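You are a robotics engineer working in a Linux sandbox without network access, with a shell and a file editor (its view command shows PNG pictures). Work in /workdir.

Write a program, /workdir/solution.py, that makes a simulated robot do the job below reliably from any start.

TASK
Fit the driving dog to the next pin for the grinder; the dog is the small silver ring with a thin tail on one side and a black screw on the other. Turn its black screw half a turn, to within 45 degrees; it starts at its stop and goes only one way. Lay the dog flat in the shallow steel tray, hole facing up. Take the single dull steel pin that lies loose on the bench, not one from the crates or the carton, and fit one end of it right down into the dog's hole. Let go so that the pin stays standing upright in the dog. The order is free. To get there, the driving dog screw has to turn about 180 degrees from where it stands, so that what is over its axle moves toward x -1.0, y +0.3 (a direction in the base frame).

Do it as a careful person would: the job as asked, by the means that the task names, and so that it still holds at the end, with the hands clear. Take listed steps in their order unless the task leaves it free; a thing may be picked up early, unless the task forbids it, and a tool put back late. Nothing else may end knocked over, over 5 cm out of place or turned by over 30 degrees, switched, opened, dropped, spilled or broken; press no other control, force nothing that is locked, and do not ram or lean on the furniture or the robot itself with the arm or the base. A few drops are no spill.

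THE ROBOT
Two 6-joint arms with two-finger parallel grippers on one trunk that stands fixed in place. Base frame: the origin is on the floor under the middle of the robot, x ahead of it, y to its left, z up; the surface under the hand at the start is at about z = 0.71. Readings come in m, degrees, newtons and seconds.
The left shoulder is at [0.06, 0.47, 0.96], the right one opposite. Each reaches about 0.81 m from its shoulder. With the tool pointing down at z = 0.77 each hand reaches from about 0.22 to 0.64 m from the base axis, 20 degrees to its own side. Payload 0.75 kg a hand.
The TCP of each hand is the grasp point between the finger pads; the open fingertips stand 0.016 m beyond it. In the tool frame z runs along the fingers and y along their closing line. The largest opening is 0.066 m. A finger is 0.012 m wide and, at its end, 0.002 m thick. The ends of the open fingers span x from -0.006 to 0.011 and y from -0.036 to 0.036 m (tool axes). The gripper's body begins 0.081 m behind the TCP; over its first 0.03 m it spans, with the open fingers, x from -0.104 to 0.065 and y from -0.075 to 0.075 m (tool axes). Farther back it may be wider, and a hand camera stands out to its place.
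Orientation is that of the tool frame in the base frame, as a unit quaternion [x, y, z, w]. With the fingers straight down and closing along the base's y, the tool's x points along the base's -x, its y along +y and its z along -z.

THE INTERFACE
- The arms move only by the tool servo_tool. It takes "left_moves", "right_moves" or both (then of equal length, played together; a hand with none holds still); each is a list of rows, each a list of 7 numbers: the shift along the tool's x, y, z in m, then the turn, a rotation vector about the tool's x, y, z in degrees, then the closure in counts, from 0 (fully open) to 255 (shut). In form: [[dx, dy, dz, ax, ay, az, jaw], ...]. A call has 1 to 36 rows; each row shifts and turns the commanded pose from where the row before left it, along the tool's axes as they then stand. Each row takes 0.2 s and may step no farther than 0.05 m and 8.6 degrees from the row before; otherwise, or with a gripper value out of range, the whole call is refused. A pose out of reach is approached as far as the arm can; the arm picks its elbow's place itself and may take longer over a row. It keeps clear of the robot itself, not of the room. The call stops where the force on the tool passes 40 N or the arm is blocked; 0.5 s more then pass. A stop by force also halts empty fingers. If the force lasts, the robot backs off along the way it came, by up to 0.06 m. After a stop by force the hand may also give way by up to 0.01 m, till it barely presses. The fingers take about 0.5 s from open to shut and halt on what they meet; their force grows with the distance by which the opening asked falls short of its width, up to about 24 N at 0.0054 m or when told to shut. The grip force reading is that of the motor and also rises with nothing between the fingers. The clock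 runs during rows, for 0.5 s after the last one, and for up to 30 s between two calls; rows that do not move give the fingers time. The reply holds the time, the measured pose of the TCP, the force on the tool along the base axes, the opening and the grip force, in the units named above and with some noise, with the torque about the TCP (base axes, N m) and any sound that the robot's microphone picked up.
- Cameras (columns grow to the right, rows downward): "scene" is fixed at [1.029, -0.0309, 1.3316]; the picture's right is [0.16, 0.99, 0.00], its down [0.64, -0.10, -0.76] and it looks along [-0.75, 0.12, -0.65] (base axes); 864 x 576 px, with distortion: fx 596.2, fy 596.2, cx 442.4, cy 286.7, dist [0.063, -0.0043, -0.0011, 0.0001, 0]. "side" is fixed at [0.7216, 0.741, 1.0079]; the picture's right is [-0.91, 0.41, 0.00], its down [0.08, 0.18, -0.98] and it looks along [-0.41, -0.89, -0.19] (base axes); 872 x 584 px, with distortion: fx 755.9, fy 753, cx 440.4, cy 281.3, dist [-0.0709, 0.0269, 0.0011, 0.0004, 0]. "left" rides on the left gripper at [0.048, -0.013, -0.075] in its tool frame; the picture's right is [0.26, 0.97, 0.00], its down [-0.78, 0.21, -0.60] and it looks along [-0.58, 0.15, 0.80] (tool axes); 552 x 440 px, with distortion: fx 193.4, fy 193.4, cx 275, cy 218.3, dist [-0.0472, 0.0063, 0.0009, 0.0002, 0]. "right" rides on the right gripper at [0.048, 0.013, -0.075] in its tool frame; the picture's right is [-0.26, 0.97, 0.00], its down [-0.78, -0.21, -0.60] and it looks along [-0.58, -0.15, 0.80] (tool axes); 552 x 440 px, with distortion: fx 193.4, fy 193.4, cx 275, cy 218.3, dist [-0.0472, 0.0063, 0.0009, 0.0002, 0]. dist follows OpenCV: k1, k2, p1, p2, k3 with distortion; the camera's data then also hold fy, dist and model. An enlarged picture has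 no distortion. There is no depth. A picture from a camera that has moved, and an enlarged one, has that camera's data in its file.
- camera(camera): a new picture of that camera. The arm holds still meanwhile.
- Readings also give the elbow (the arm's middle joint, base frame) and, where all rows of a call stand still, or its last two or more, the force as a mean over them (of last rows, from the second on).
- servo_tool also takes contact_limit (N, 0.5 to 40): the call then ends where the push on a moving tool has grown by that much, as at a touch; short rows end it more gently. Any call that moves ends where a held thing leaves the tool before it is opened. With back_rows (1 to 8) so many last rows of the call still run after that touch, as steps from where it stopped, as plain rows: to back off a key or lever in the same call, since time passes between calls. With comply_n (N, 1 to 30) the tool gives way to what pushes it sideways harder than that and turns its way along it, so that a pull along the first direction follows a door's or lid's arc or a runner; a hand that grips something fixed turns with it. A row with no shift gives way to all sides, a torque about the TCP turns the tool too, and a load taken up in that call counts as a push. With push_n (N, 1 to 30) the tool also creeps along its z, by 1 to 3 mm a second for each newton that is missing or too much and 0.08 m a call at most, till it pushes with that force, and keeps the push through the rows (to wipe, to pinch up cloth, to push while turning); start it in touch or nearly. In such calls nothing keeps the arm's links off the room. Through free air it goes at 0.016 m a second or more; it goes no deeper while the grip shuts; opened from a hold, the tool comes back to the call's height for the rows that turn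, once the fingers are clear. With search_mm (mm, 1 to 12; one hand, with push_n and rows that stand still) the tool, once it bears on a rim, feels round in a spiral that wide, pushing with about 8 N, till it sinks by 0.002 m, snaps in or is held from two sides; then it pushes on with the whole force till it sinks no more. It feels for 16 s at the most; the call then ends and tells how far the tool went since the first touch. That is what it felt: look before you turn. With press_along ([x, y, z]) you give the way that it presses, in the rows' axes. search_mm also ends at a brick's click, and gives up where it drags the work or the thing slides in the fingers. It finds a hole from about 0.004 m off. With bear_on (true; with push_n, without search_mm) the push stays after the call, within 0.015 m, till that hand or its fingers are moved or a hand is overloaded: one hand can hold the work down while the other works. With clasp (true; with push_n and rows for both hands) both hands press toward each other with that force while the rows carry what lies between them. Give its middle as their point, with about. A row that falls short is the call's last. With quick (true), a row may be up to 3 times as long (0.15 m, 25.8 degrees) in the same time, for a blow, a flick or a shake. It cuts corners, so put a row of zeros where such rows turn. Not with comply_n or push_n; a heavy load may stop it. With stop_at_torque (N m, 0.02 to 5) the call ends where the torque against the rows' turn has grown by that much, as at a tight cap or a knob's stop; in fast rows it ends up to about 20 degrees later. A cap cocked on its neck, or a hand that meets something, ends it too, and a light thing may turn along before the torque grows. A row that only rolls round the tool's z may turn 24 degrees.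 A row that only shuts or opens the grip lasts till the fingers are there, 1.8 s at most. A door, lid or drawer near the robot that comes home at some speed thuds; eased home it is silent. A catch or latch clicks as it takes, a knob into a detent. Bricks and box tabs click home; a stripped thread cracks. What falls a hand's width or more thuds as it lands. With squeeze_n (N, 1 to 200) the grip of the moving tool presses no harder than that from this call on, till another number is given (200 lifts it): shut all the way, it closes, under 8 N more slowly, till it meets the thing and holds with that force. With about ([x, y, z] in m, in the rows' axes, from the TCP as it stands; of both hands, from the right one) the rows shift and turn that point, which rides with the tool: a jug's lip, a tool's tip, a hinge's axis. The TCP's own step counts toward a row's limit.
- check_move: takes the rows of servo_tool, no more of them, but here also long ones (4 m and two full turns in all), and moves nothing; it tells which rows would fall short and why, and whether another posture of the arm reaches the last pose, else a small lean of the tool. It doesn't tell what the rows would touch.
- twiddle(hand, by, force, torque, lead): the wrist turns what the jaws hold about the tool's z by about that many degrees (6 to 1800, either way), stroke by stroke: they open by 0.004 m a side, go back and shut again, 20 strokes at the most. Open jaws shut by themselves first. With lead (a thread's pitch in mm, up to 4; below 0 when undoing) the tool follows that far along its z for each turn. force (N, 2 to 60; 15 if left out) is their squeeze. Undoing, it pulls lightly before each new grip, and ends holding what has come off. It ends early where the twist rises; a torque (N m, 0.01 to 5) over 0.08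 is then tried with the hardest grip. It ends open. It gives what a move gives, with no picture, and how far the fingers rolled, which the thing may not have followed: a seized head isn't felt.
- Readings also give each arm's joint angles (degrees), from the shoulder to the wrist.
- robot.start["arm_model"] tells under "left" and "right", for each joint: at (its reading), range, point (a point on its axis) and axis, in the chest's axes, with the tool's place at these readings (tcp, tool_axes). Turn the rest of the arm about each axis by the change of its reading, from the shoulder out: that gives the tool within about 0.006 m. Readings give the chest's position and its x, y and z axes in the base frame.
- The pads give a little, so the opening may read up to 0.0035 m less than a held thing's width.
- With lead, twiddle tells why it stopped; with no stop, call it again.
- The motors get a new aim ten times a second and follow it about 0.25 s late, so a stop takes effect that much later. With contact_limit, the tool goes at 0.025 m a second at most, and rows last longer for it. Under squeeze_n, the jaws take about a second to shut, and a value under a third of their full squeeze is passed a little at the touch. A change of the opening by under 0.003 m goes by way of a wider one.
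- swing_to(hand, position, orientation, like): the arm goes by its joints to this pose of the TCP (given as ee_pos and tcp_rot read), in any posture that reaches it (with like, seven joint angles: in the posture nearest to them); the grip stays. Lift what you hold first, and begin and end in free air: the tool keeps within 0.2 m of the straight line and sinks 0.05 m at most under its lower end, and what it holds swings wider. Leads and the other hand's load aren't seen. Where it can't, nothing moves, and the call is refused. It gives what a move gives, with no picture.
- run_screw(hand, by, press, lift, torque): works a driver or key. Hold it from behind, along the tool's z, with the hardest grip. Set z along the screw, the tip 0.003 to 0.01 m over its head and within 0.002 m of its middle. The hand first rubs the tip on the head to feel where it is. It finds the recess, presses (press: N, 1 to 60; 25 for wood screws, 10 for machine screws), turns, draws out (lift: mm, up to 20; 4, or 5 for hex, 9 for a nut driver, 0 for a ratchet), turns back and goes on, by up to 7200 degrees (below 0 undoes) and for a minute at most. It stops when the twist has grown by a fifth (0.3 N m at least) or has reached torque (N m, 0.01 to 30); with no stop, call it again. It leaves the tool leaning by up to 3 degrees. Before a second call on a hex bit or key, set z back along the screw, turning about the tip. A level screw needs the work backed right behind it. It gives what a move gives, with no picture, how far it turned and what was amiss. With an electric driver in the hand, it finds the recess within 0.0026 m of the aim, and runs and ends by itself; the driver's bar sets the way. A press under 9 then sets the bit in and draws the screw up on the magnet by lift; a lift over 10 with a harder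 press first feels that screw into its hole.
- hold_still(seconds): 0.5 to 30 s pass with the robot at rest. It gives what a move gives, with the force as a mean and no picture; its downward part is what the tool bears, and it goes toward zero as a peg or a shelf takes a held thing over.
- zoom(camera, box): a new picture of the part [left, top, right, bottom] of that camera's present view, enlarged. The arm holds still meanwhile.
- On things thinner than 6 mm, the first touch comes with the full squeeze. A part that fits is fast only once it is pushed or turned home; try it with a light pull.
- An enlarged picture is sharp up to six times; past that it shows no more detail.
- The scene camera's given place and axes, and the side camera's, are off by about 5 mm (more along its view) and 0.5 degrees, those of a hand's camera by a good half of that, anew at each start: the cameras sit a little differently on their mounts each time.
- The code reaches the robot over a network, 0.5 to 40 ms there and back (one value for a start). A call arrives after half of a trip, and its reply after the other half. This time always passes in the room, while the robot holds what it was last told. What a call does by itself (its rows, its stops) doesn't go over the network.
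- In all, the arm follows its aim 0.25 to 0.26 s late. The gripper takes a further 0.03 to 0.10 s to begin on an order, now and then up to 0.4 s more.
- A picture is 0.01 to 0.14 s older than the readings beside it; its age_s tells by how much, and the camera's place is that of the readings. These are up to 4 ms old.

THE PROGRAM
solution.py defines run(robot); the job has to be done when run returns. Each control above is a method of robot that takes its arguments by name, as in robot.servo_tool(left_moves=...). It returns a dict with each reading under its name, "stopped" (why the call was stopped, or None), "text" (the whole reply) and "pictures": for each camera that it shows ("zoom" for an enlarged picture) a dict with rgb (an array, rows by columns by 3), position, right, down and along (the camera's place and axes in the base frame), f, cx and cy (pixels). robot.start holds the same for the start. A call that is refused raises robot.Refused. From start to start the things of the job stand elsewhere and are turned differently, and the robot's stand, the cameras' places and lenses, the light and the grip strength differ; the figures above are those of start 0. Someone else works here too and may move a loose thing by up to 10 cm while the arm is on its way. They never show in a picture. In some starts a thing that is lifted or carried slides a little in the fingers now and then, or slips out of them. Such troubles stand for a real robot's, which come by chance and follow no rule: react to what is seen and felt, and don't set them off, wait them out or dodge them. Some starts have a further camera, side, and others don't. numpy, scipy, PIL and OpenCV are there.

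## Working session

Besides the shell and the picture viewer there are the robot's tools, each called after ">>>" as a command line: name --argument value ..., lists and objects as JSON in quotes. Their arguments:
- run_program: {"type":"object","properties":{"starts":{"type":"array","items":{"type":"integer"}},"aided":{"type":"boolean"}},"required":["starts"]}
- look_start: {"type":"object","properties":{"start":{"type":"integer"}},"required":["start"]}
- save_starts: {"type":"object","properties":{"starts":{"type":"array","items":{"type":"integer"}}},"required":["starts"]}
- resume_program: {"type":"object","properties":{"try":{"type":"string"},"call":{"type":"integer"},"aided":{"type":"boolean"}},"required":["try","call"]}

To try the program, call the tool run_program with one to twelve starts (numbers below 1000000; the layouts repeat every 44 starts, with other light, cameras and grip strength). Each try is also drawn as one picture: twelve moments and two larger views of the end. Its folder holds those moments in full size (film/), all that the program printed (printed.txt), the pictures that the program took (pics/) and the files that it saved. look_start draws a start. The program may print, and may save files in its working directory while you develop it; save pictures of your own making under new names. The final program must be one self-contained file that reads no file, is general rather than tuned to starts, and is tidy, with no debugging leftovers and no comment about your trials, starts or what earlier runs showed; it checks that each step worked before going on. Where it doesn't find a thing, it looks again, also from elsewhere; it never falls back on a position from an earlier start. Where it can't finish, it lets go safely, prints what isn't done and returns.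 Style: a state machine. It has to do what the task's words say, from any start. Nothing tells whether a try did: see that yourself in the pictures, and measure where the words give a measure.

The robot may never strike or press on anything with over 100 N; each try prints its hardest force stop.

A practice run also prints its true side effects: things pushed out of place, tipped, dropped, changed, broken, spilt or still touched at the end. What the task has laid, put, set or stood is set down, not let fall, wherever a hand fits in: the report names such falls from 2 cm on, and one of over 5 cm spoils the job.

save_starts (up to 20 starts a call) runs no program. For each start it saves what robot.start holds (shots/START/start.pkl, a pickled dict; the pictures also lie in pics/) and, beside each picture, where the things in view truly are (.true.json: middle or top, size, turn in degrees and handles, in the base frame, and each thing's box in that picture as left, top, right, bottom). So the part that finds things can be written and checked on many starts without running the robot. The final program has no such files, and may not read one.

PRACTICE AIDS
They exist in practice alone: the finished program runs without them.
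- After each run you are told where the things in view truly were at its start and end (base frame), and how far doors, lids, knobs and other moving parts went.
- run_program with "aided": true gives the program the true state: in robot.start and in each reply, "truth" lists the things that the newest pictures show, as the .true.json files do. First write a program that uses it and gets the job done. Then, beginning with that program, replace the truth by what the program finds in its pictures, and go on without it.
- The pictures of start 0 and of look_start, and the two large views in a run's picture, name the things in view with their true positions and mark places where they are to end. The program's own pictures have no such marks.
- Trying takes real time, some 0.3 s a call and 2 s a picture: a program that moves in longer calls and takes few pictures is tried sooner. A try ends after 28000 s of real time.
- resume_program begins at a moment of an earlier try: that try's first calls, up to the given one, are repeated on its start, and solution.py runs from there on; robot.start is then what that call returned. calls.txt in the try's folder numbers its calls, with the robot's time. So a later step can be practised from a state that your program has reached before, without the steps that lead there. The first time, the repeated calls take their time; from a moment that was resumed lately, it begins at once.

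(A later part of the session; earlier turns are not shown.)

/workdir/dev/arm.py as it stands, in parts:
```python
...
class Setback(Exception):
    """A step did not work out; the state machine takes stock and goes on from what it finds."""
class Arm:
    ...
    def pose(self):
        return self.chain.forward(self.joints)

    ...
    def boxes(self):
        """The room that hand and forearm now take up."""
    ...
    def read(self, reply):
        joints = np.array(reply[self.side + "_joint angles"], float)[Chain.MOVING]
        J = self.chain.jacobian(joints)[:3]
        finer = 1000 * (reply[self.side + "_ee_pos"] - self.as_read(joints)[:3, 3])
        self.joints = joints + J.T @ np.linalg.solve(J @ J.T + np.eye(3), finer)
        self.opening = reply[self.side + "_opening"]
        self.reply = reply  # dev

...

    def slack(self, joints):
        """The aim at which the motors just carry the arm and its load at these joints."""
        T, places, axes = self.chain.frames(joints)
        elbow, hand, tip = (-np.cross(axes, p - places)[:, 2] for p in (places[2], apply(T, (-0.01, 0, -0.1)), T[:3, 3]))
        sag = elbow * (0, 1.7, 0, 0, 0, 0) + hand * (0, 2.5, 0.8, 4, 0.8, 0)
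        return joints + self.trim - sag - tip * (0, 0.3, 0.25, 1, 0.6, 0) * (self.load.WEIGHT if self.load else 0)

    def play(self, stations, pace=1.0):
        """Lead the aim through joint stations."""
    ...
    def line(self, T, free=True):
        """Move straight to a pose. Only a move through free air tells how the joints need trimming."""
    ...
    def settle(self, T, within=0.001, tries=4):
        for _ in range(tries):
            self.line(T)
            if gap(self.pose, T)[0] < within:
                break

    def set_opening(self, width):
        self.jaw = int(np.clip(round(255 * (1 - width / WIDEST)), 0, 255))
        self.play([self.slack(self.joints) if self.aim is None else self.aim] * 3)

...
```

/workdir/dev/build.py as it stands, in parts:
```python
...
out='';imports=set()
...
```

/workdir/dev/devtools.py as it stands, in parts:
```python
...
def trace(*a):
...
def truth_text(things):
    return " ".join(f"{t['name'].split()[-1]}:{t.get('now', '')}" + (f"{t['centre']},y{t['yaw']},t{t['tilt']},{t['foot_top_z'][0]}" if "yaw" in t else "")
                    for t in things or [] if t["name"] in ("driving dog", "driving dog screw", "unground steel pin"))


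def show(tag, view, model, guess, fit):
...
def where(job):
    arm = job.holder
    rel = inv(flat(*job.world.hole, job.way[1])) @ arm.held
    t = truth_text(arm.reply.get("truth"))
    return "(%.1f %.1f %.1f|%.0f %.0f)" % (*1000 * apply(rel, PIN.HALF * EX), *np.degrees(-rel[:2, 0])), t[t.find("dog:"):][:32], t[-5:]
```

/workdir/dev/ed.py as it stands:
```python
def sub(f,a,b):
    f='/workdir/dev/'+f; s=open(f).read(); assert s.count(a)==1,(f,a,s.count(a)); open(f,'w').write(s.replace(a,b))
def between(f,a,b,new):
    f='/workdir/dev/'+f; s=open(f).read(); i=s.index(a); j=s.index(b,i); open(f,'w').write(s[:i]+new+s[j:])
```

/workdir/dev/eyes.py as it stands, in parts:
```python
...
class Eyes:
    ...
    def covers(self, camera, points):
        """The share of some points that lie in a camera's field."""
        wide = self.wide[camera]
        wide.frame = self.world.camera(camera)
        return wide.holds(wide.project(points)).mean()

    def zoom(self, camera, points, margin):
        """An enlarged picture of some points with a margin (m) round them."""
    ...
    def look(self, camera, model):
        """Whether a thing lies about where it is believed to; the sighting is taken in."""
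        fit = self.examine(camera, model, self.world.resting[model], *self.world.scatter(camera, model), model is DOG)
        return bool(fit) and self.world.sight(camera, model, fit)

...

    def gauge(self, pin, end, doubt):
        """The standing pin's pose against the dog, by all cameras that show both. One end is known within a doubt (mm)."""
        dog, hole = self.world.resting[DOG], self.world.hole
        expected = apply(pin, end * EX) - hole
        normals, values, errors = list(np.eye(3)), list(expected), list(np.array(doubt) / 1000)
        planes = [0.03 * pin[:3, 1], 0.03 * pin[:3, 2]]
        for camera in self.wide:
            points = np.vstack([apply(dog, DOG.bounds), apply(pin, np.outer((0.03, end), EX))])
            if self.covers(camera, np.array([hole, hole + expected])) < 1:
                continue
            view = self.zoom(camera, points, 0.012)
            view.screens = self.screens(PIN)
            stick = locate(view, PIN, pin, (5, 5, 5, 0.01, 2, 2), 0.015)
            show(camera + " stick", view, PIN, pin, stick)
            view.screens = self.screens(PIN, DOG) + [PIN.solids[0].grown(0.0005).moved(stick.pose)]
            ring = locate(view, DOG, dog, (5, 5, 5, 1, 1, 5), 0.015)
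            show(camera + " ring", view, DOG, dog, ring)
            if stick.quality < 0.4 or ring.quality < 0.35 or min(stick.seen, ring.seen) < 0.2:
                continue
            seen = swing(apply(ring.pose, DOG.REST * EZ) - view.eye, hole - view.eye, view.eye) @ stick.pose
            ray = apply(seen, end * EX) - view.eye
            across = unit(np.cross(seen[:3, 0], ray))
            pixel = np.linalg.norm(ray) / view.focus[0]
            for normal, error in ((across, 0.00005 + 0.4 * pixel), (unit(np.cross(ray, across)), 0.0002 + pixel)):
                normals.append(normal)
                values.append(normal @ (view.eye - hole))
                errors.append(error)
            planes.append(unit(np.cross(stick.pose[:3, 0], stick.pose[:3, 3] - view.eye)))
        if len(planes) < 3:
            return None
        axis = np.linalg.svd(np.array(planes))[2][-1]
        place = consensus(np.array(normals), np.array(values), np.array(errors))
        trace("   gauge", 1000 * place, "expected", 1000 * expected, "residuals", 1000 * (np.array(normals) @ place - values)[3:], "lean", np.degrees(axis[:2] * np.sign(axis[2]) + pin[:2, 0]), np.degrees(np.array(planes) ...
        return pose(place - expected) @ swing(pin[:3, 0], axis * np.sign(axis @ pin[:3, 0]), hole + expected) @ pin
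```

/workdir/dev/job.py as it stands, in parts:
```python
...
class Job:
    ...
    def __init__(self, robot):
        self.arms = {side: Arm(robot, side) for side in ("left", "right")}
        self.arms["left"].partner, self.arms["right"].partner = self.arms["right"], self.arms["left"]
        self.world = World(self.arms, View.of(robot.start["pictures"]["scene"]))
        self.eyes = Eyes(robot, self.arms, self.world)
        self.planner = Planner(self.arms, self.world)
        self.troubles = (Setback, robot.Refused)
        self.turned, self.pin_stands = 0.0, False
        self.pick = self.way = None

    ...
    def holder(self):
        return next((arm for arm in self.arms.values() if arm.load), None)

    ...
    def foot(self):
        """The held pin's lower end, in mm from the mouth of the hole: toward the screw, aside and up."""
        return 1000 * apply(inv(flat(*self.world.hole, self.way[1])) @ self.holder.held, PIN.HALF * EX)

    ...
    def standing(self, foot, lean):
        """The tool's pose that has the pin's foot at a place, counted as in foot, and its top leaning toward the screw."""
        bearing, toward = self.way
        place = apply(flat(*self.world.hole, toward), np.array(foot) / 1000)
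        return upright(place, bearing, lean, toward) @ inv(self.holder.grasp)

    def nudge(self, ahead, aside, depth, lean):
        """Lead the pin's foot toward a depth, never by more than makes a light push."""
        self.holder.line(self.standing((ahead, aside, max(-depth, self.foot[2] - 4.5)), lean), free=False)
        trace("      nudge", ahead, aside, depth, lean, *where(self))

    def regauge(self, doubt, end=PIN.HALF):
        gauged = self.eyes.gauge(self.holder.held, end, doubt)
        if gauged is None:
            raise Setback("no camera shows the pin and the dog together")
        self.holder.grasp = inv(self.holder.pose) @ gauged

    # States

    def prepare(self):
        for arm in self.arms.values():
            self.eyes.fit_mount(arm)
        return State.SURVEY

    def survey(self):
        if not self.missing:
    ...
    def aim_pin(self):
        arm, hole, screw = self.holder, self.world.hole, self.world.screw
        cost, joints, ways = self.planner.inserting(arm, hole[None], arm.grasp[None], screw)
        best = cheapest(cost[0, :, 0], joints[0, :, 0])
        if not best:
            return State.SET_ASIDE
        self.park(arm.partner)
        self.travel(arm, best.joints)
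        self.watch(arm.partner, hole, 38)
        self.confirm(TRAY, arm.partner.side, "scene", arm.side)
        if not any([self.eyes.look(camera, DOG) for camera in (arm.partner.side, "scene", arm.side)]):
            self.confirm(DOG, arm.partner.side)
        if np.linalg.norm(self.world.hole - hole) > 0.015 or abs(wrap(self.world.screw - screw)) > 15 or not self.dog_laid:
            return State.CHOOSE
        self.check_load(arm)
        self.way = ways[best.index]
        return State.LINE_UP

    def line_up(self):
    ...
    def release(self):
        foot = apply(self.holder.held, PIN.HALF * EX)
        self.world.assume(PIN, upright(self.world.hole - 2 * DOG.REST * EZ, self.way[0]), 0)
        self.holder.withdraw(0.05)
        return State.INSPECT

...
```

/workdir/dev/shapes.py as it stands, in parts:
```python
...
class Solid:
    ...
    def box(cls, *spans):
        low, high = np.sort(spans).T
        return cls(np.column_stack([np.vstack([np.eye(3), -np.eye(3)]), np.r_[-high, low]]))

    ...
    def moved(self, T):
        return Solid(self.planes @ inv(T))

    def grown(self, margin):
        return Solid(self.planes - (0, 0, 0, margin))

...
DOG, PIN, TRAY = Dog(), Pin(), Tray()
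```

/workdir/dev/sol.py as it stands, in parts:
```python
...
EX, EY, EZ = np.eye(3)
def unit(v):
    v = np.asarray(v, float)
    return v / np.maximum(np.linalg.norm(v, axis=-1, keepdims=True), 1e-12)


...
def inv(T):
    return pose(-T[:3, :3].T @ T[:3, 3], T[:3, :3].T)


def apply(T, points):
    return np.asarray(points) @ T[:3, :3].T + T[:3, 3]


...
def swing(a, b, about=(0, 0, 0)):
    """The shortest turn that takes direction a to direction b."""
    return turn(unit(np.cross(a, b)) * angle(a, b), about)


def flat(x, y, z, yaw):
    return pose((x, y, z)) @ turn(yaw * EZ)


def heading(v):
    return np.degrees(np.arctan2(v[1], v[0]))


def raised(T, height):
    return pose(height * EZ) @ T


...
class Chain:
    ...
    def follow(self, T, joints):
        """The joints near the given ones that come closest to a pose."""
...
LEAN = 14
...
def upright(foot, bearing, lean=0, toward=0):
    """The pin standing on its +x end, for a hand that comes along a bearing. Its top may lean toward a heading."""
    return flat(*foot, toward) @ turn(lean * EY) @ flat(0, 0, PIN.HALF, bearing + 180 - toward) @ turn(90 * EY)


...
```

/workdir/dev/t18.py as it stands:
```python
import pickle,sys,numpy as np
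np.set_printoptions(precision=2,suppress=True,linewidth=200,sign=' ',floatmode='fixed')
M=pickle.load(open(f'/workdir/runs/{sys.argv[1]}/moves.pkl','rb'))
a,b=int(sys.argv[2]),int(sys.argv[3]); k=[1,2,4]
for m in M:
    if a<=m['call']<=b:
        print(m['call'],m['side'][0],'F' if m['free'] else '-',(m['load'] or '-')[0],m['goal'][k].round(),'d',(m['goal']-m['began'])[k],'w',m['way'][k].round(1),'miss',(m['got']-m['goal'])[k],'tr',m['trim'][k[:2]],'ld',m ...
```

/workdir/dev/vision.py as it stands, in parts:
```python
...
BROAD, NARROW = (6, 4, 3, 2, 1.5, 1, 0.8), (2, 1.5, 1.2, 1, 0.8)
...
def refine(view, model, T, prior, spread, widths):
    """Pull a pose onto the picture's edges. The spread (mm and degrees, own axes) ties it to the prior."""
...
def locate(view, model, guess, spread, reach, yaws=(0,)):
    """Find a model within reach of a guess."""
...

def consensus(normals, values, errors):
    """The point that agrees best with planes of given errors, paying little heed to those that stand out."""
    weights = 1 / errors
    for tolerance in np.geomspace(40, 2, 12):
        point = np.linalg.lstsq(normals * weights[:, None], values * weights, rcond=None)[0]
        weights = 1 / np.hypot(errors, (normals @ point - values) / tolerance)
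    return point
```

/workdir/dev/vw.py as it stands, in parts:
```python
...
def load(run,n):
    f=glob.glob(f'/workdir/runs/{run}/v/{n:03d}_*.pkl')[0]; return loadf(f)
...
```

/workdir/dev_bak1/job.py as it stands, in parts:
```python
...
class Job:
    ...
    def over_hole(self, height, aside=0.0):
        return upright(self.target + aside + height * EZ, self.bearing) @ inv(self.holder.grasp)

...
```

```bash
cd /workdir/dev; python3 - <<'EOF'
from ed import *
s=open('eyes.py').read(); i=s.index('    def gauge(')
open('eyes.py','w').write(s[:i]+'''    def gauge(self, pin, end, doubt):
        """The standing pin's pose against the dog, by all cameras that show both. One end is known within a doubt (mm)."""
        dog, expected = self.world.resting[DOG], apply(pin, end * EX)
        facts = [(*normal, 0, error / 1000) for normal, error in zip(np.eye(3), doubt)]
        planes = [0.15 * pin[:3, 1], 0.15 * pin[:3, 2]]
        for camera in self.wide:
            if self.covers(camera, np.array([self.world.hole, expected])) < 1:
                continue
            view = self.zoom(camera, np.vstack([apply(dog, DOG.bounds), apply(pin, np.outer((0.03, end), EX))]), 0.014)
            screens = self.screens(PIN, DOG) + [box for arm in self.arms.values() if arm.side != camera for box in arm.boxes()[1:]]
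            view.screens = screens + [PIN.solids[0].moved(pin)]
            ring = locate(view, DOG, dog, (6, 6, 6, 1, 1, 6), 0.018)
            astray = pose((ring.pose - dog)[:3, 3])
            view.screens = screens + [box.moved(ring.pose) for box in DOG.boxes]
            stick = locate(view, PIN, astray @ pin, (*doubt[::-1], 0.01, 2, 2), 0.002 * max(doubt))
            show(camera + " stick", view, PIN, astray @ pin, stick)
            view.screens = screens + [PIN.solids[0].grown(0.0005).moved(stick.pose)]
            ring = refine(view, DOG, ring.pose, ring.pose, (2, 2, 2, 0.5, 0.5, 2), NARROW)
            show(camera + " ring", view, DOG, dog, ring)
            if stick.quality < 0.45 or ring.quality < 0.35 or min(stick.seen, ring.seen) < 0.25:
                continue
            ray, eye = apply(stick.pose, end * EX) - view.eye, view.eye + (dog - ring.pose)[:3, 3]
            across, pixel = unit(np.cross(stick.pose[:3, 0], ray)), np.linalg.norm(ray) / view.focus[0]
            for normal, error in ((across, 0.00005 + 0.4 * pixel), (unit(np.cross(ray, across)), 0.0002 + pixel)):
                facts.append((*normal, normal @ (eye - expected), error))
            planes.append(across)
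        if len(planes) < 3:
            return None
        axis = np.linalg.svd(np.array(planes))[2][-1]
        shift = consensus(np.array(facts))
        trace("   gauge", 1000 * (expected + shift - self.world.hole), "shift", 1000 * shift, "res", 1000 * (np.array(facts)[3:, :4] @ (*shift, -1)), "lean", np.degrees(axis[:2] * np.sign(axis[2]) + pin[:2, 0]), np.degrees(np.array(planes)[2:] @ axis))
        return pose(shift) @ swing(pin[:3, 0], axis * np.sign(axis @ pin[:3, 0]), expected) @ pin
''')
sub('vision.py','''def consensus(normals, values, errors):
    """The point that agrees best with planes of given errors, paying little heed to those that stand out."""
''','''def consensus(facts):
    """The point that agrees best with planes (normal, distance, error), paying little heed to those that stand out."""
    normals, values, errors = facts[:, :3], facts[:, 3], facts[:, 4]
''')
sub('arm.py','''    def slack(self, joints):
        """The aim at which the motors just carry the arm and its load at these joints."""''','''    def slack(self, joints, press=0.0):
        """The aim at which the motors just carry the arm and its load at these joints, while it presses down (N)."""''')
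sub('arm.py','(self.load.WEIGHT if self.load else 0)','((self.load.WEIGHT if self.load else 0) - press)')
sub('arm.py','''    def set_opening(''','''    def rub(self, T, press):
        """Slide to a nearby pose while pressing down, and let the shoulder follow whatever gives way beneath."""
        goal = self.chain.follow(T, self.joints)
        bearing = self.slack(goal, press)
        sliding = bearing + np.clip((goal - self.joints) / 0.08, -1, 1) * self.lead
        sinking = bearing + (0, 1, 0, 0, 0, 0) * self.lead
        self.play([sliding] * 3 + [sinking] * 4 + [self.slack(goal)])

    def set_opening(''')
sub('job.py','''        return 1000 * apply(inv(flat(*self.world.hole, self.way[1])) @ self.holder.held, PIN.HALF * EX)''','''        return 1000 * apply(inv(self.mouth) @ self.holder.held, PIN.HALF * EX)''')
between('job.py','        bearing, toward = self.way','    def nudge(','''        place = apply(self.mouth, np.array(foot) / 1000)
        return upright(place, self.bearing, lean, heading(self.mouth[:3, 0])) @ inv(self.holder.grasp)

''')
between('job.py','    def regauge(','    # States','''    def regauge(self, doubt, end=PIN.HALF):
        """Correct by sight where the hole is in the holding arm's reckoning, and how the pin stands in its fingers."""
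        arm, astray = self.holder, pose(self.world.hole - self.mouth[:3, 3])
        gauged = self.eyes.gauge(astray @ arm.held, end, doubt)
        if gauged is None:
            raise Setback("no camera shows the pin and the dog together")
        shift = apply(arm.held, PIN.HALF * EX) - apply(gauged, PIN.HALF * EX)
        self.mouth[:3, 3] = self.world.hole + shift
        arm.grasp = inv(arm.pose) @ pose(shift) @ gauged

''')
sub('job.py','''        self.way = ways[best.index]
''','''        self.bearing, self.mouth = ways[best.index][0], flat(*self.world.hole, ways[best.index][1])
''')
sub('job.py','self.pick = self.way = None','self.pick = self.bearing = self.mouth = None')
sub('job.py','self.way[0])','self.bearing)')
sub('job.py','        foot = apply(self.holder.held, PIN.HALF * EX)\n','')
sub('devtools.py','inv(flat(*job.world.hole, job.way[1]))','inv(job.mouth)')
EOF
cat > exp9.py <<'EOF'
def experiment(job, state):
    arm = job.holder
    if hasattr(job, "way"): job.bearing, job.mouth = job.way[0], flat(*job.world.hole, job.way[1])
    def now():
        t = truth_text(arm.reply.get("truth"))
        return "(%.1f %.1f %.1f/%.0f)" % (*job.foot, 1000 * float(t[t.rfind(",") + 1:]) - 728)
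    rng = np.random.default_rng(1)
    for again in range(6):
        job.line_up()
        e = rng.normal(0, 0.5, 2)
        arm.settle(job.standing((-3 + e[0], e[1], 4), LEAN)); log = [now()]
        arm.line(job.standing((-3 + e[0], e[1], 0.5), LEAN), free=False); log.append(now())
        def rub(a, b, lean, press):
            arm.rub(job.standing((a + e[0], b + e[1], job.foot[2]), lean), press); log.append(now())
        for a, b in ((-2.5, 0), (-1.5, 0), (-0.5, 0), (0.5, 0), (-0.5, 0.8), (-0.5, -0.8), (1.5, 0), (-0.5, 1.5), (-0.5, -1.5)):
            rub(a, b, LEAN, PRESS[0])
            if job.foot[2] < -3.5: break
        log.append("\n      |")
        for lean in (10, 6, 3, 1, 0, -1.5, 1.5, 0):
            rub(0, 0, lean, PRESS[1])
            if job.foot[2] < -13 or job.foot[2] > -1.5: break
        trace("#", e, *log)
        arm.line(raised(arm.pose, (20 - job.foot[2]) / 1000), free=False)
        job.eyes.look(arm.partner.side, DOG)
PRESS = (1.5, 2.5)
EOF
python3 build.py ck=/workdir/runs/036_start0/ck/0106_LINE_UP.pkl exp=exp9
```

```text
(no output)
```

>>> resume_program --try "036_start0" --call 106 --aided true

```text
start 0: the program ran to its end; ended at 446 s after 119 calls; force stops 0; side effects: blank is still touched; picture: runs/037_start0/film.png
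truly, at the start (base frame, m): driving dog screw middle [0.35, 0.061, 0.717], turned to 0.0 degrees (shut 0.0, open 450.0); driving dog middle [0.337, 0.018, 0.717], turned 73.0 degrees; steel tray top [0.58, 0.113, 0.713], turned -35.0 degrees; unground steel pin middle [0.289, -0.187, 0.716], turned -151.0 degrees; driving dog bore top [0.342, 0.034, 0.71], turned 53.0 degrees; steel tray middle [0.58, 0.113, 0.722], turned -35.0 degrees; rubber stamp middle [0.75, -0.07, 0.749], turned 90.0 degrees; index card middle [0.74, -0.21, 0.711], turned -90.0 degrees; red reject bin middle [0.63, -0.44, 0.772], turned -90.0 degrees
truly, at the end (base frame, m): driving dog screw middle [0.563, 0.081, 0.721], turned to 179.6 degrees (shut 0.0, open 450.0); driving dog middle [0.529, 0.11, 0.721], turned -41.0 degrees; steel tray top [0.58, 0.113, 0.713], turned -35.0 degrees; unground steel pin middle [0.545, 0.097, 0.826], turned 110.0 degrees; driving dog bore top [0.541, 0.1, 0.714], turned -61.0 degrees; screw tip middle [0.549, 0.093, 0.721], slid to 0.0005 (shut 0.0, open 0.001); steel tray middle [0.58, 0.113, 0.722], turned -35.0 degrees; rubber stamp middle [0.75, -0.07, 0.749], turned 90.0 degrees; comparator plunger middle [0.861, 0.13, 0.879], slid to -0.0 (shut 0.0, open 0.005); index card middle [0.74, -0.21, 0.711], turned -90.0 degrees; comparator arm middle [0.92, 0.13, 0.867], turned to 100.0 degrees (shut 0.0, open 100.0); paint brush middle [0.86, -0.18, 0.718], turned -92.0 degrees
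truly, parts that move: driving dog screw turns from 0 (shut) to 450 (open) degrees: 0 at the start, 0 to 179.7 on the way, 179.6 at the end; comparator plunger slides from 0 (shut) to 5 (open) mm: -0 at the start, -0 to -0 on the way, -0 at the end; comparator arm turns from 0 (shut) to 100 (open) degrees: 100 at the start, 100 to 100 on the way, 100 at the end; screw tip slides from 0 (shut) to 1 (open) mm: 0.5 at the start, 0.5 to 0.5 on the way, 0.5 at the end
```

```bash
cd /workdir; grep -vE "^  \[|sight" runs/037_*/out.txt | sed 's/  */ /g' | cut -c1-300 | head -40
```

```text
 gauge [-4.8 2.52 26.73] shift [-5.23 1.53 -1.52] res [-0.01 -0.05 -0.02 0.03] lean [-0.37 0.25] [-0.02 -0.02]
 gauge [-2.6 1.35 11.56] shift [-0.11 -0.28 0.11] res [-0.02 -0.13 -0.05 0.17] lean [0.32 0.14] [0.01 0.01]
# [0.17 0.41] (-2.0 0.1 3.9/2) (-3.5 0.3 2.8/1) (-2.0 0.5 -0.1/-2) (-2.3 -2.0 -4.1/-6) 
 | (1.4 -0.2 -7.2/-8) (-0.2 -1.4 -10.2/-11) (0.2 -1.5 -13.3/-13)
 gauge [-0.25 4.2 25.03] shift [-0.59 3.81 -0.45] res [-0.05 -0.36 -0.13 0.34] lean [-0.42 -0.55] [-0. 0.02]
 gauge [-1.31 2.08 12.53] shift [ 0.63 -0.42 0.31] res [-0.03 -0.13 -0.05 0.3 ] lean [-0.01 0.07] [-0. -0.]
# [ 0.17 -0.65] (-2.3 -0.6 3.7/2) (-3.6 0.6 1.4/0) (-2.2 -0.1 -0.2/-1) (-1.0 -1.1 -2.0/-4) (-1.0 -2.2 -5.1/-7) 
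 | (0.5 -1.6 -8.1/-9) (1.9 -1.6 -10.7/-11) (1.6 -1.2 -14.2/-14)
 gauge [-1.39 5.74 27.1 ] shift [-1.51 3.58 -0.07] res [-0.03 -0.16 -0.06 0.16] lean [-0.1 -0.17] [-0. 0.]
 gauge [-1.54 1.16 11.75] shift [0.75 0.08 0.49] res [0.01 0.12 0.03 0.15] lean [-0.31 0.05] [0.01 0.01]
# [0.45 0.22] (-4.0 1.5 5.3/3) (-3.1 1.4 1.2/-1) (-1.0 0.6 -0.7/-3) (-1.1 -2.6 -2.2/-4) (-0.1 -2.1 -4.2/-6) 
 | (-0.4 3.8 1.2/0)
 gauge [-2.4 -0.15 27.8 ] shift [-1.97 -0.95 -0.17] res [ 0. 0.02 0.01 -0.02] lean [-0.04 -0.5 ] [-0.01 0. ]
 gauge [-1.83 2.3 14.85] shift [ 0.24 -0.36 -0.03] res [ 0.01 0.06 0.02 -0.07] lean [-0.15 0.22] [-0.01 -0.01]
# [-0.27 0.29] (-3.6 0.8 3.9/2) (-5.8 -0.3 3.1/1) (-3.1 -1.6 0.7/-1) (-2.3 1.0 0.2/-2) (-1.0 0.1 -1.5/-3) (-1.0 -0.7 -3.8/-6) 
 | (-2.3 -3.6 -7.4/-9) (-0.6 -0.4 -9.9/-10) (-0.2 -2.0 -12.3/-12) (-0.2 -1.0 -12.4/-12) (0.2 -1.2 -14.3/-14)
 gauge [ 1.24 1.09 25.98] shift [ 1.12 2.43 -0.03] res [ 0.01 0.05 0.02 -0.05] lean [-0.18 -0.35] [-0. 0.01]
 gauge [-4.1 3.11 12.97] shift [-0.22 0.16 0.11] res [-0. 0.03 0. 0.02] lean [0.11 0.04] [0. 0.]
# [0.18 0.15] (-2.2 1.6 7.3/5) (-3.6 -0.6 0.8/-1) (-0.9 -0.7 -1.0/-3) (-1.6 -0.2 -2.9/-5) (-0.9 -1.8 -5.3/-7) 
 | (1.1 -0.5 -6.6/-8) (0.2 -1.2 -10.4/-11) (0.1 -1.9 -12.9/-13) (0.5 -2.9 -14.3/-14)
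 gauge [ 0.11 3.08 25.26] shift [2.94 3.77 0.08] res [ 0.01 0.05 0.02 -0.05] lean [-0.82 -1.1 ] [-0. 0.03]
 gauge [-4.37 1.85 11.59] shift [-1.35 0.27 -0.66] res [-0.06 -0.59 -0.15 0.08] lean [0.1 0. ] [0. 0.]
# [0.01 0.27] (-3.6 0.3 3.7/2) (-3.7 -1.1 0.5/-1) (-3.3 0.6 -0.3/-2) (-1.3 2.0 -0.4/-2) (-0.7 0.1 -2.7/-4) (-0.4 -0.9 -3.0/-4) (-1.8 -0.6 -5.4/-7) 
 | (-1.2 -1.4 -8.0/-9) (-0.7 -1.7 -10.4/-11) (-0.3 -2.5 -14.5/-14)
```

```bash
cd /workdir/dev; cat > t19.py <<'EOF'
import pickle,sys,glob,numpy as np
np.set_printoptions(precision=2,suppress=True,linewidth=200,sign=' ',floatmode='fixed')
M=[dict(m,run=f.split('/')[-2]) for f in sorted(glob.glob(f'/workdir/runs/{sys.argv[1]}/moves.pkl')) for m in pickle.load(open(f,'rb')) if m['free']]
print(len(M))
for j in range(6):
    R=[m for m in M if abs(m['way'][j])==1 and abs(m['goal'][j]-m['began'][j])>.3 and np.sign(m['goal'][j]-m['began'][j])==m['way'][j] and abs(m['goal']-m['began']).max()<25]
    w=np.array([m['way'][j] for m in R]); sag=np.array([(m['goal']+m['trim']-m['slack'])[j] for m in R]); ld=np.array([bool(m['load']) for m in R])
    need=np.array([(m['aim']-m['got'])[j] for m in R])+sag
    A=np.column_stack([np.ones(len(R)),sag,ld,w,w*abs(sag)]); c=np.linalg.lstsq(A,need,rcond=None)[0]; r=need-A@c
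    miss=np.array([(m['got']-m['goal'])[j] for m in R]); q5=np.array([abs(m['goal'][4]) for m in R])
    print(j,len(R),'const,sag,load,lead,lead*sag',c,'sag range',np.percentile(sag,[5,95]),'resid %.2f miss %.2f'%(r.std(),miss.std()),'by q5',[round(r[(q5>a)&(q5<b)].std(),2) for a,b in ((0,20),(20,40),(40,120))])
    if j in(1,2):
        for run in sorted({(m['run'],m['side']) for m in R}):
            k=np.array([(m['run'],m['side'])==run for m in R]); print('    ',run,k.sum(),'+ %.2f - %.2f sd %.2f'%(r[k&(w>0)].mean(),r[k&(w<0)].mean(),r[k].std()))
EOF
python3 t19.py "03[67]*" 2>/dev/null; ls ../runs/036_start0; python3 t18.py 036_start40 100 140 | sed 's/\.00//g; s/  */ /g' | tail -22
```

```text
223
0 53 const,sag,load,lead,lead*sag [-0.01  0.00  0.02  0.17  0.00] sag range [ 0.00  0.00] resid 0.10 miss 0.10 by q5 [np.float64(0.08), np.float64(0.08), np.float64(0.11)]
1 111 const,sag,load,lead,lead*sag [ 0.19 -0.01 -0.10  0.38  0.50] sag range [ 1.46  2.41] resid 0.23 miss 0.21 by q5 [np.float64(0.28), np.float64(0.16), np.float64(0.2)]
     ('036_start0', 'left') 10 + 0.00 - 0.26 sd 0.19
     ('036_start0', 'right') 19 + -0.02 - 0.07 sd 0.27
     ('036_start28', 'left') 7 + -0.20 - -0.27 sd 0.13
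     ('036_start28', 'right') 13 + 0.09 - 0.24 sd 0.13
     ('036_start4', 'left') 6 + 0.06 - 0.21 sd 0.18
     ('036_start4', 'right') 11 + 0.04 - 0.08 sd 0.09
     ('036_start40', 'left') 4 + 0.01 - 0.39 sd 0.17
     ('036_start40', 'right') 18 + 0.10 - -0.06 sd 0.12
     ('037_start0', 'right') 23 + -0.11 - -0.25 sd 0.27
2 98 const,sag,load,lead,lead*sag [-0.68  3.02 -0.16  0.37  0.41] sag range [ 0.15  0.43] resid 0.38 miss 0.31 by q5 [np.float64(0.43), np.float64(0.32), np.float64(0.34)]
     ('036_start0', 'left') 10 + -0.11 - -0.12 sd 0.42
     ('036_start0', 'right') 13 + -0.15 - 0.03 sd 0.37
     ('036_start28', 'left') 7 + 0.53 - 0.42 sd 0.16
     ('036_start28', 'right') 12 + -0.37 - -0.22 sd 0.23
     ('036_start4', 'left') 6 + -0.04 - -0.12 sd 0.36
     ('036_start4', 'right') 11 + -0.24 - -0.13 sd 0.19
     ('036_start40', 'left') 4 + -0.30 - -0.18 sd 0.12
     ('036_start40', 'right') 14 + -0.00 - -0.05 sd 0.19
     ('037_start0', 'right') 21 + 0.34 - 0.20 sd 0.37
3 113 const,sag,load,lead,lead*sag [-0.02 -0.17  0.41  0.52 -1.93] sag range [-0.21  0.17] resid 0.76 miss 0.72 by q5 [np.float64(1.03), np.float64(0.41), np.float64(0.26)]
4 90 const,sag,load,lead,lead*sag [-0.03 -1.23  0.08  0.19  0.21] sag range [-0.08  0.18] resid 0.17 miss 0.18 by q5 [np.float64(0.15), np.float64(0.16), np.float64(0.17)]
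5 123 const,sag,load,lead,lead*sag [-0.02  0.00 -0.36  0.31  0.00] sag range [ 0.00  0.00] resid 0.77 miss 0.77 by q5 [np.float64(1.05), np.float64(0.4), np.float64(0.37)]
calls.txt
ck
film
film.png
moves.pkl
out.txt
pics
printed.txt
sights.pkl
solution.py
v
103 r F p [ 39 91 23] d [ -5.94 6.27 -54.64] w [ 1 -1 -1] miss [-0.19 0.06 0.08] tr [ 0.13 -0.06] ld [ 1.30 0.37]
105 l F - [ 27 93 37] d [ 21.57 8.79 -48.48] w [ 1 -1 -1] miss [-0.06 -0.03 -0.02] tr [ 0.23 -0.21] ld [ 0.93 0.40]
111 r F p [ 39 91 23] d [ 0.52 -0.49 -0.22] w [ 1 -1 -1] miss [-0.09 0.18 -0.19] tr [ 0.19 -0.07] ld [ 1.36 0.38]
115 r F p [ 41 93 22] d [ 1.28 1.73 -0.44] w [ 1 1 -1] miss [ 0 -0.15 -0.14] tr [ 0.22 -0.10] ld [ 1.39 0.40]
119 r F p [ 42 92 22] d [ 1.03 0.07 0.15] w [ 1 0.60 1] miss [ 0.09 -0.11 0.03] tr [ 0.21 -0.07] ld [ 1.39 0.43]
120 r - p [ 42 92 22] d [ 0.59 0.03 -0.02] w [ 1 0.30 -0.20] miss [-0.09 0.01 -0.06] tr [ 0.19 -0.06] ld [ 1.36 0.44]
121 r - p [ 43 92 22] d [ 0.50 -0.36 0.03] w [ 1 -1 0.30] miss [-0.14 -0.04 -0.06] tr [ 0.19 -0.06] ld [ 1.36 0.44]
122 r - p [ 43 92 23] d [ 0.36 -0.16 0.20] w [ 1 -1 1] miss [-0.07 0.09 -0.08] tr [ 0.19 -0.06] ld [ 1.36 0.44]
123 r - p [ 43 91 22] d [ 0.37 -0.47 -0.01] w [ 1 -1 -0.10] miss [-0.21 -0.03 0] tr [ 0.19 -0.06] ld [ 1.36 0.44]
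124 r - p [ 44 91 23] d [ 0.59 -0.27 0.06] w [ 1 -1 0.80] miss [-0.39 0.06 -0.03] tr [ 0.19 -0.06] ld [ 1.36 0.44]
125 r - p [ 43 95 23] d [-0.35 3.75 0.31] w [-1 1 1] miss [-0.16 -0.01 0.07] tr [ 0.19 -0.06] ld [ 1.36 0.44]
126 r - p [ 43 98 25] d [-0 3.36 2.21] w [ 0.60 1 1] miss [-0.04 -0.09 -0.11] tr [ 0.19 -0.06] ld [ 1.36 0.44]
127 r - p [ 43 100 28] d [ 0.32 2.27 2.91] w [ 1 1 1] miss [-0.19 -0.01 -0.21] tr [ 0.19 -0.06] ld [ 1.36 0.44]
128 r - p [ 44 102 30] d [ 0.75 1.28 2.59] w [ 1 1 1] miss [-0.02 -0.24 -0.30] tr [ 0.19 -0.06] ld [ 1.36 0.44]
129 r - p [ 44 102 32] d [ 0.71 0.72 1.79] w [ 1 1 1] miss [-0.23 -0.22 -0.18] tr [ 0.19 -0.06] ld [ 1.36 0.44]
130 r - p [ 45 103 34] d [ 0.62 1.07 2.11] w [ 1 1 1] miss [-0.39 -0.05 0.10] tr [ 0.19 -0.06] ld [ 1.36 0.44]
135 r F - [ 36 114 37] d [-7.79 11.19 3.48] w [-1 1 1] miss [-0.06 0.06 0.13] tr [ 0.19 -0.06] ld [ 1.36 0.44]
```

```bash
cd /workdir/dev; sed -i 's/k=\[1,2,4\]/k=[1,2,3,4]/' t18.py; python3 t18.py 037_start0 100 180 | sed 's/\.00//g; s/  */ /g' | cut -c1-170
```

```text
107 r F p [ 60 60 -39 -14] d [ 0.96 0.17 2.12 -0.53] w [ 1 1 1 -1] miss [-0.11 -0.10 0.78 0.13] tr [ 0.03 0.11] ld [ 1.36 0.36]
110 r F p [ 62 58 -39 -14] d [ 2.26 -1.85 -1.60 -0.56] w [ 1 -1 -1 -1] miss [-0.16 0.01 0.91 -0.03] tr [ 0.06 0.13] ld [ 1.39 0.38]
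111 r F p [ 62 58 -39 -14] d [ 0.16 -0.01 -0.92 0.03] w [ 1 -0.20 -1 0.40] miss [ 0.05 0.10 -0.48 -0.03] tr [ 0.11 0.13] ld [ 1.44 0.38]
114 r F p [ 64 58 -37 -15] d [ 1.23 -0.63 3.26 -0.69] w [ 1 -1 1 -1] miss [-0.05 -0.27 -0.47 0.09] tr [ 0.10 0.11] ld [ 1.43 0.38]
115 r F p [ 64 58 -36 -15] d [ 0.05 0.28 0.71 -0.10] w [ 0.60 1 1 -1] miss [-0.09 0.14 0.30 0.10] tr [ 0.11 0.15] ld [ 1.44 0.34]
116 r - p [ 64 57 -36 -15] d [ 0.57 -0.37 0.30 -0.29] w [ 1 -1 1 -1] miss [-0.28 0.20 -0.70 -0.20] tr [ 0.14 0.13] ld [ 1.46 0.32]
122 r - p [ 60 58 -21 -7] d [-4.30 1.87 -5 2.29] w [-1 1 -1 1] miss [-0.09 0.06 0.20 0.31] tr [ 0.14 0.13] ld [ 1.46 0.32]
124 r F p [ 60 59 -40 -14] d [ 0.08 1.51 -18.91 -7.46] w [ 1 1 -1 -1] miss [ 0.15 -0.21 -0.29 0.04] tr [ 0.14 0.13] ld [ 1.46 0.32]
127 r F p [ 62 59 -41 -14] d [ 1.13 -0.32 -0.75 -0.21] w [ 1 -1 -1 -1] miss [-0.38 0.23 0.75 0.02] tr [ 0.09 0.16] ld [ 1.41 0.35]
128 r F p [ 62 59 -41 -14] d [ 0.38 -0.23 -0.72 -0.02] w [ 1 -1 -1 -0.30] miss [-0.34 0.14 -1.27 0.12] tr [ 0.21 0.13] ld [ 1.53 0.39]
129 r F p [ 62 59 -41 -14] d [ 0.34 -0.16 1.01 -0.11] w [ 1 -1 1 -1] miss [ 0.15 -0.15 -0.41 -0.10] tr [ 0.31 0.11] ld [ 1.63 0.41]
132 r F p [ 63 59 -39 -15] d [ 0.90 0.01 2.91 -0.62] w [ 1 0.10 1 -1] miss [ 0.10 0.18 0.69 -0.29] tr [ 0.27 0.13] ld [ 1.59 0.39]
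133 r F p [ 63 59 -38 -15] d [-0.10 -0.15 -0.35 0.28] w [-1 -1 -1 1] miss [-0.23 0.06 0.65 0.02] tr [ 0.24 0.10] ld [ 1.56 0.38]
134 r F p [ 63 59 -38 -15] d [ 0.23 -0.06 -0.62 -0.02] w [ 1 -0.80 -1 -0.30] miss [ 0.03 0.01 0.02 -0.06] tr [ 0.31 0.09] ld [ 1.49 0.39]
135 r - p [ 63 58 -38 -15] d [ 0.44 -0.24 0.44 -0.12] w [ 1 -1 1 -1] miss [ 0.21 -0.55 -1.24 0.03] tr [ 0.30 0.09] ld [ 1.48 0.39]
142 r - p [ 60 58 -28 -7] d [-4.41 1.89 -6.62 2.28] w [-1 1 -1 1] miss [-0.02 0.18 -2.48 0.22] tr [ 0.30 0.09] ld [ 1.48 0.39]
144 r F p [ 60 60 -43 -14] d [ 0.03 1.20 -13.34 -7.21] w [ 1 1 -1 -1] miss [ 0.16 -0.37 0.44 0.01] tr [ 0.30 0.09] ld [ 1.48 0.39]
147 r F p [ 61 59 -42 -15] d [ 1.26 0.02 1.06 -0.71] w [ 1 -0.10 1 -1] miss [ 0.04 0.04 -1.06 0.12] tr [ 0.25 0.15] ld [ 1.43 0.45]
150 r F p [ 63 59 -41 -15] d [ 1.18 -0.63 1.62 -0.63] w [ 1 -1 1 -1] miss [ 0.37 -0.92 -1.21 0.22] tr [ 0.24 0.14] ld [ 1.42 0.45]
151 r F p [ 63 59 -41 -15] d [-0.37 0.92 1.19 -0.22] w [-1 1 1 -1] miss [ 0.32 -0.89 -0.60 0.02] tr [ 0.13 0.22] ld [ 1.31 0.37]
152 r F p [ 63 59 -41 -15] d [-0.32 0.90 0.66 -0.02] w [-1 1 1 -0.30] miss [ 0.31 -0.29 -0.17 0.03] tr [ 0.03 0.29] ld [ 1.40 0.45]
153 r F p [ 63 59 -41 -15] d [-0.31 0.30 0.24 -0.04] w [-1 1 1 -0.40] miss [ 0.19 -0.55 -1.05 0.02] tr [-0.06 0.34] ld [ 1.50 0.49]
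154 r - p [ 63 59 -41 -15] d [ 0.27 0.32 1.53 -0.20] w [ 1 1 1 -1] miss [ 0.23 -0.59 -1.42 0.12] tr [-0.12 0.41] ld [ 1.56 0.57]
159 r - p [ 61 58 -43 -12] d [-2.42 1.05 -3.98 1.04] w [-1 1 -1 1] miss [ 0.12 -0.06 -1.73 -0.03] tr [-0.12 0.41] ld [ 1.56 0.57]
161 r F p [ 60 60 -46 -14] d [-1.31 1.99 -1.63 -2.39] w [-1 1 -1 -1] miss [-0.17 0.02 -0.47 -0.01] tr [-0.12 0.41] ld [ 1.56 0.57]
164 r F p [ 62 58 -47 -14] d [ 2.35 -2.19 -0.15 0.51] w [ 1 -1 -1 1] miss [-0.16 0.02 -0.95 -0.12] tr [-0.07 0.41] ld [ 1.51 0.57]
167 r F p [ 63 57 -45 -14] d [ 1.45 -0.71 2.51 -0.43] w [ 1 -1 1 -1] miss [ 0.37 -0.83 -0.92 -0.17] tr [-0.02 0.41] ld [ 1.55 0.57]
168 r F p [ 63 57 -45 -14] d [-0.37 0.84 1.03 0.16] w [-1 1 1 1] miss [ 0.21 -0.28 -1.32 0.04] tr [-0.13 0.48] ld [ 1.44 0.49]
169 r F p [ 63 57 -45 -14] d [-0.21 0.28 1.28 -0.04] w [-1 1 1 -0.50] miss [ 0.14 -0.24 0.22 0.14] tr [-0.19 0.52] ld [ 1.51 0.54]
170 r - p [ 64 57 -44 -14] d [ 0.33 0.02 0.61 -0.31] w [ 1 0.30 1 -1] miss [-0.28 0.10 -1.71 -0.18] tr [-0.23 0.56] ld [ 1.55 0.57]
180 r - p [ 60 56 -28 -4] d [-4.36 1.89 -7.93 2.22] w [-1 1 -1 1] miss [-0.42 0.63 0.53 -0.25] tr [-0.23 0.56] ld [ 1.55 0.57]
```

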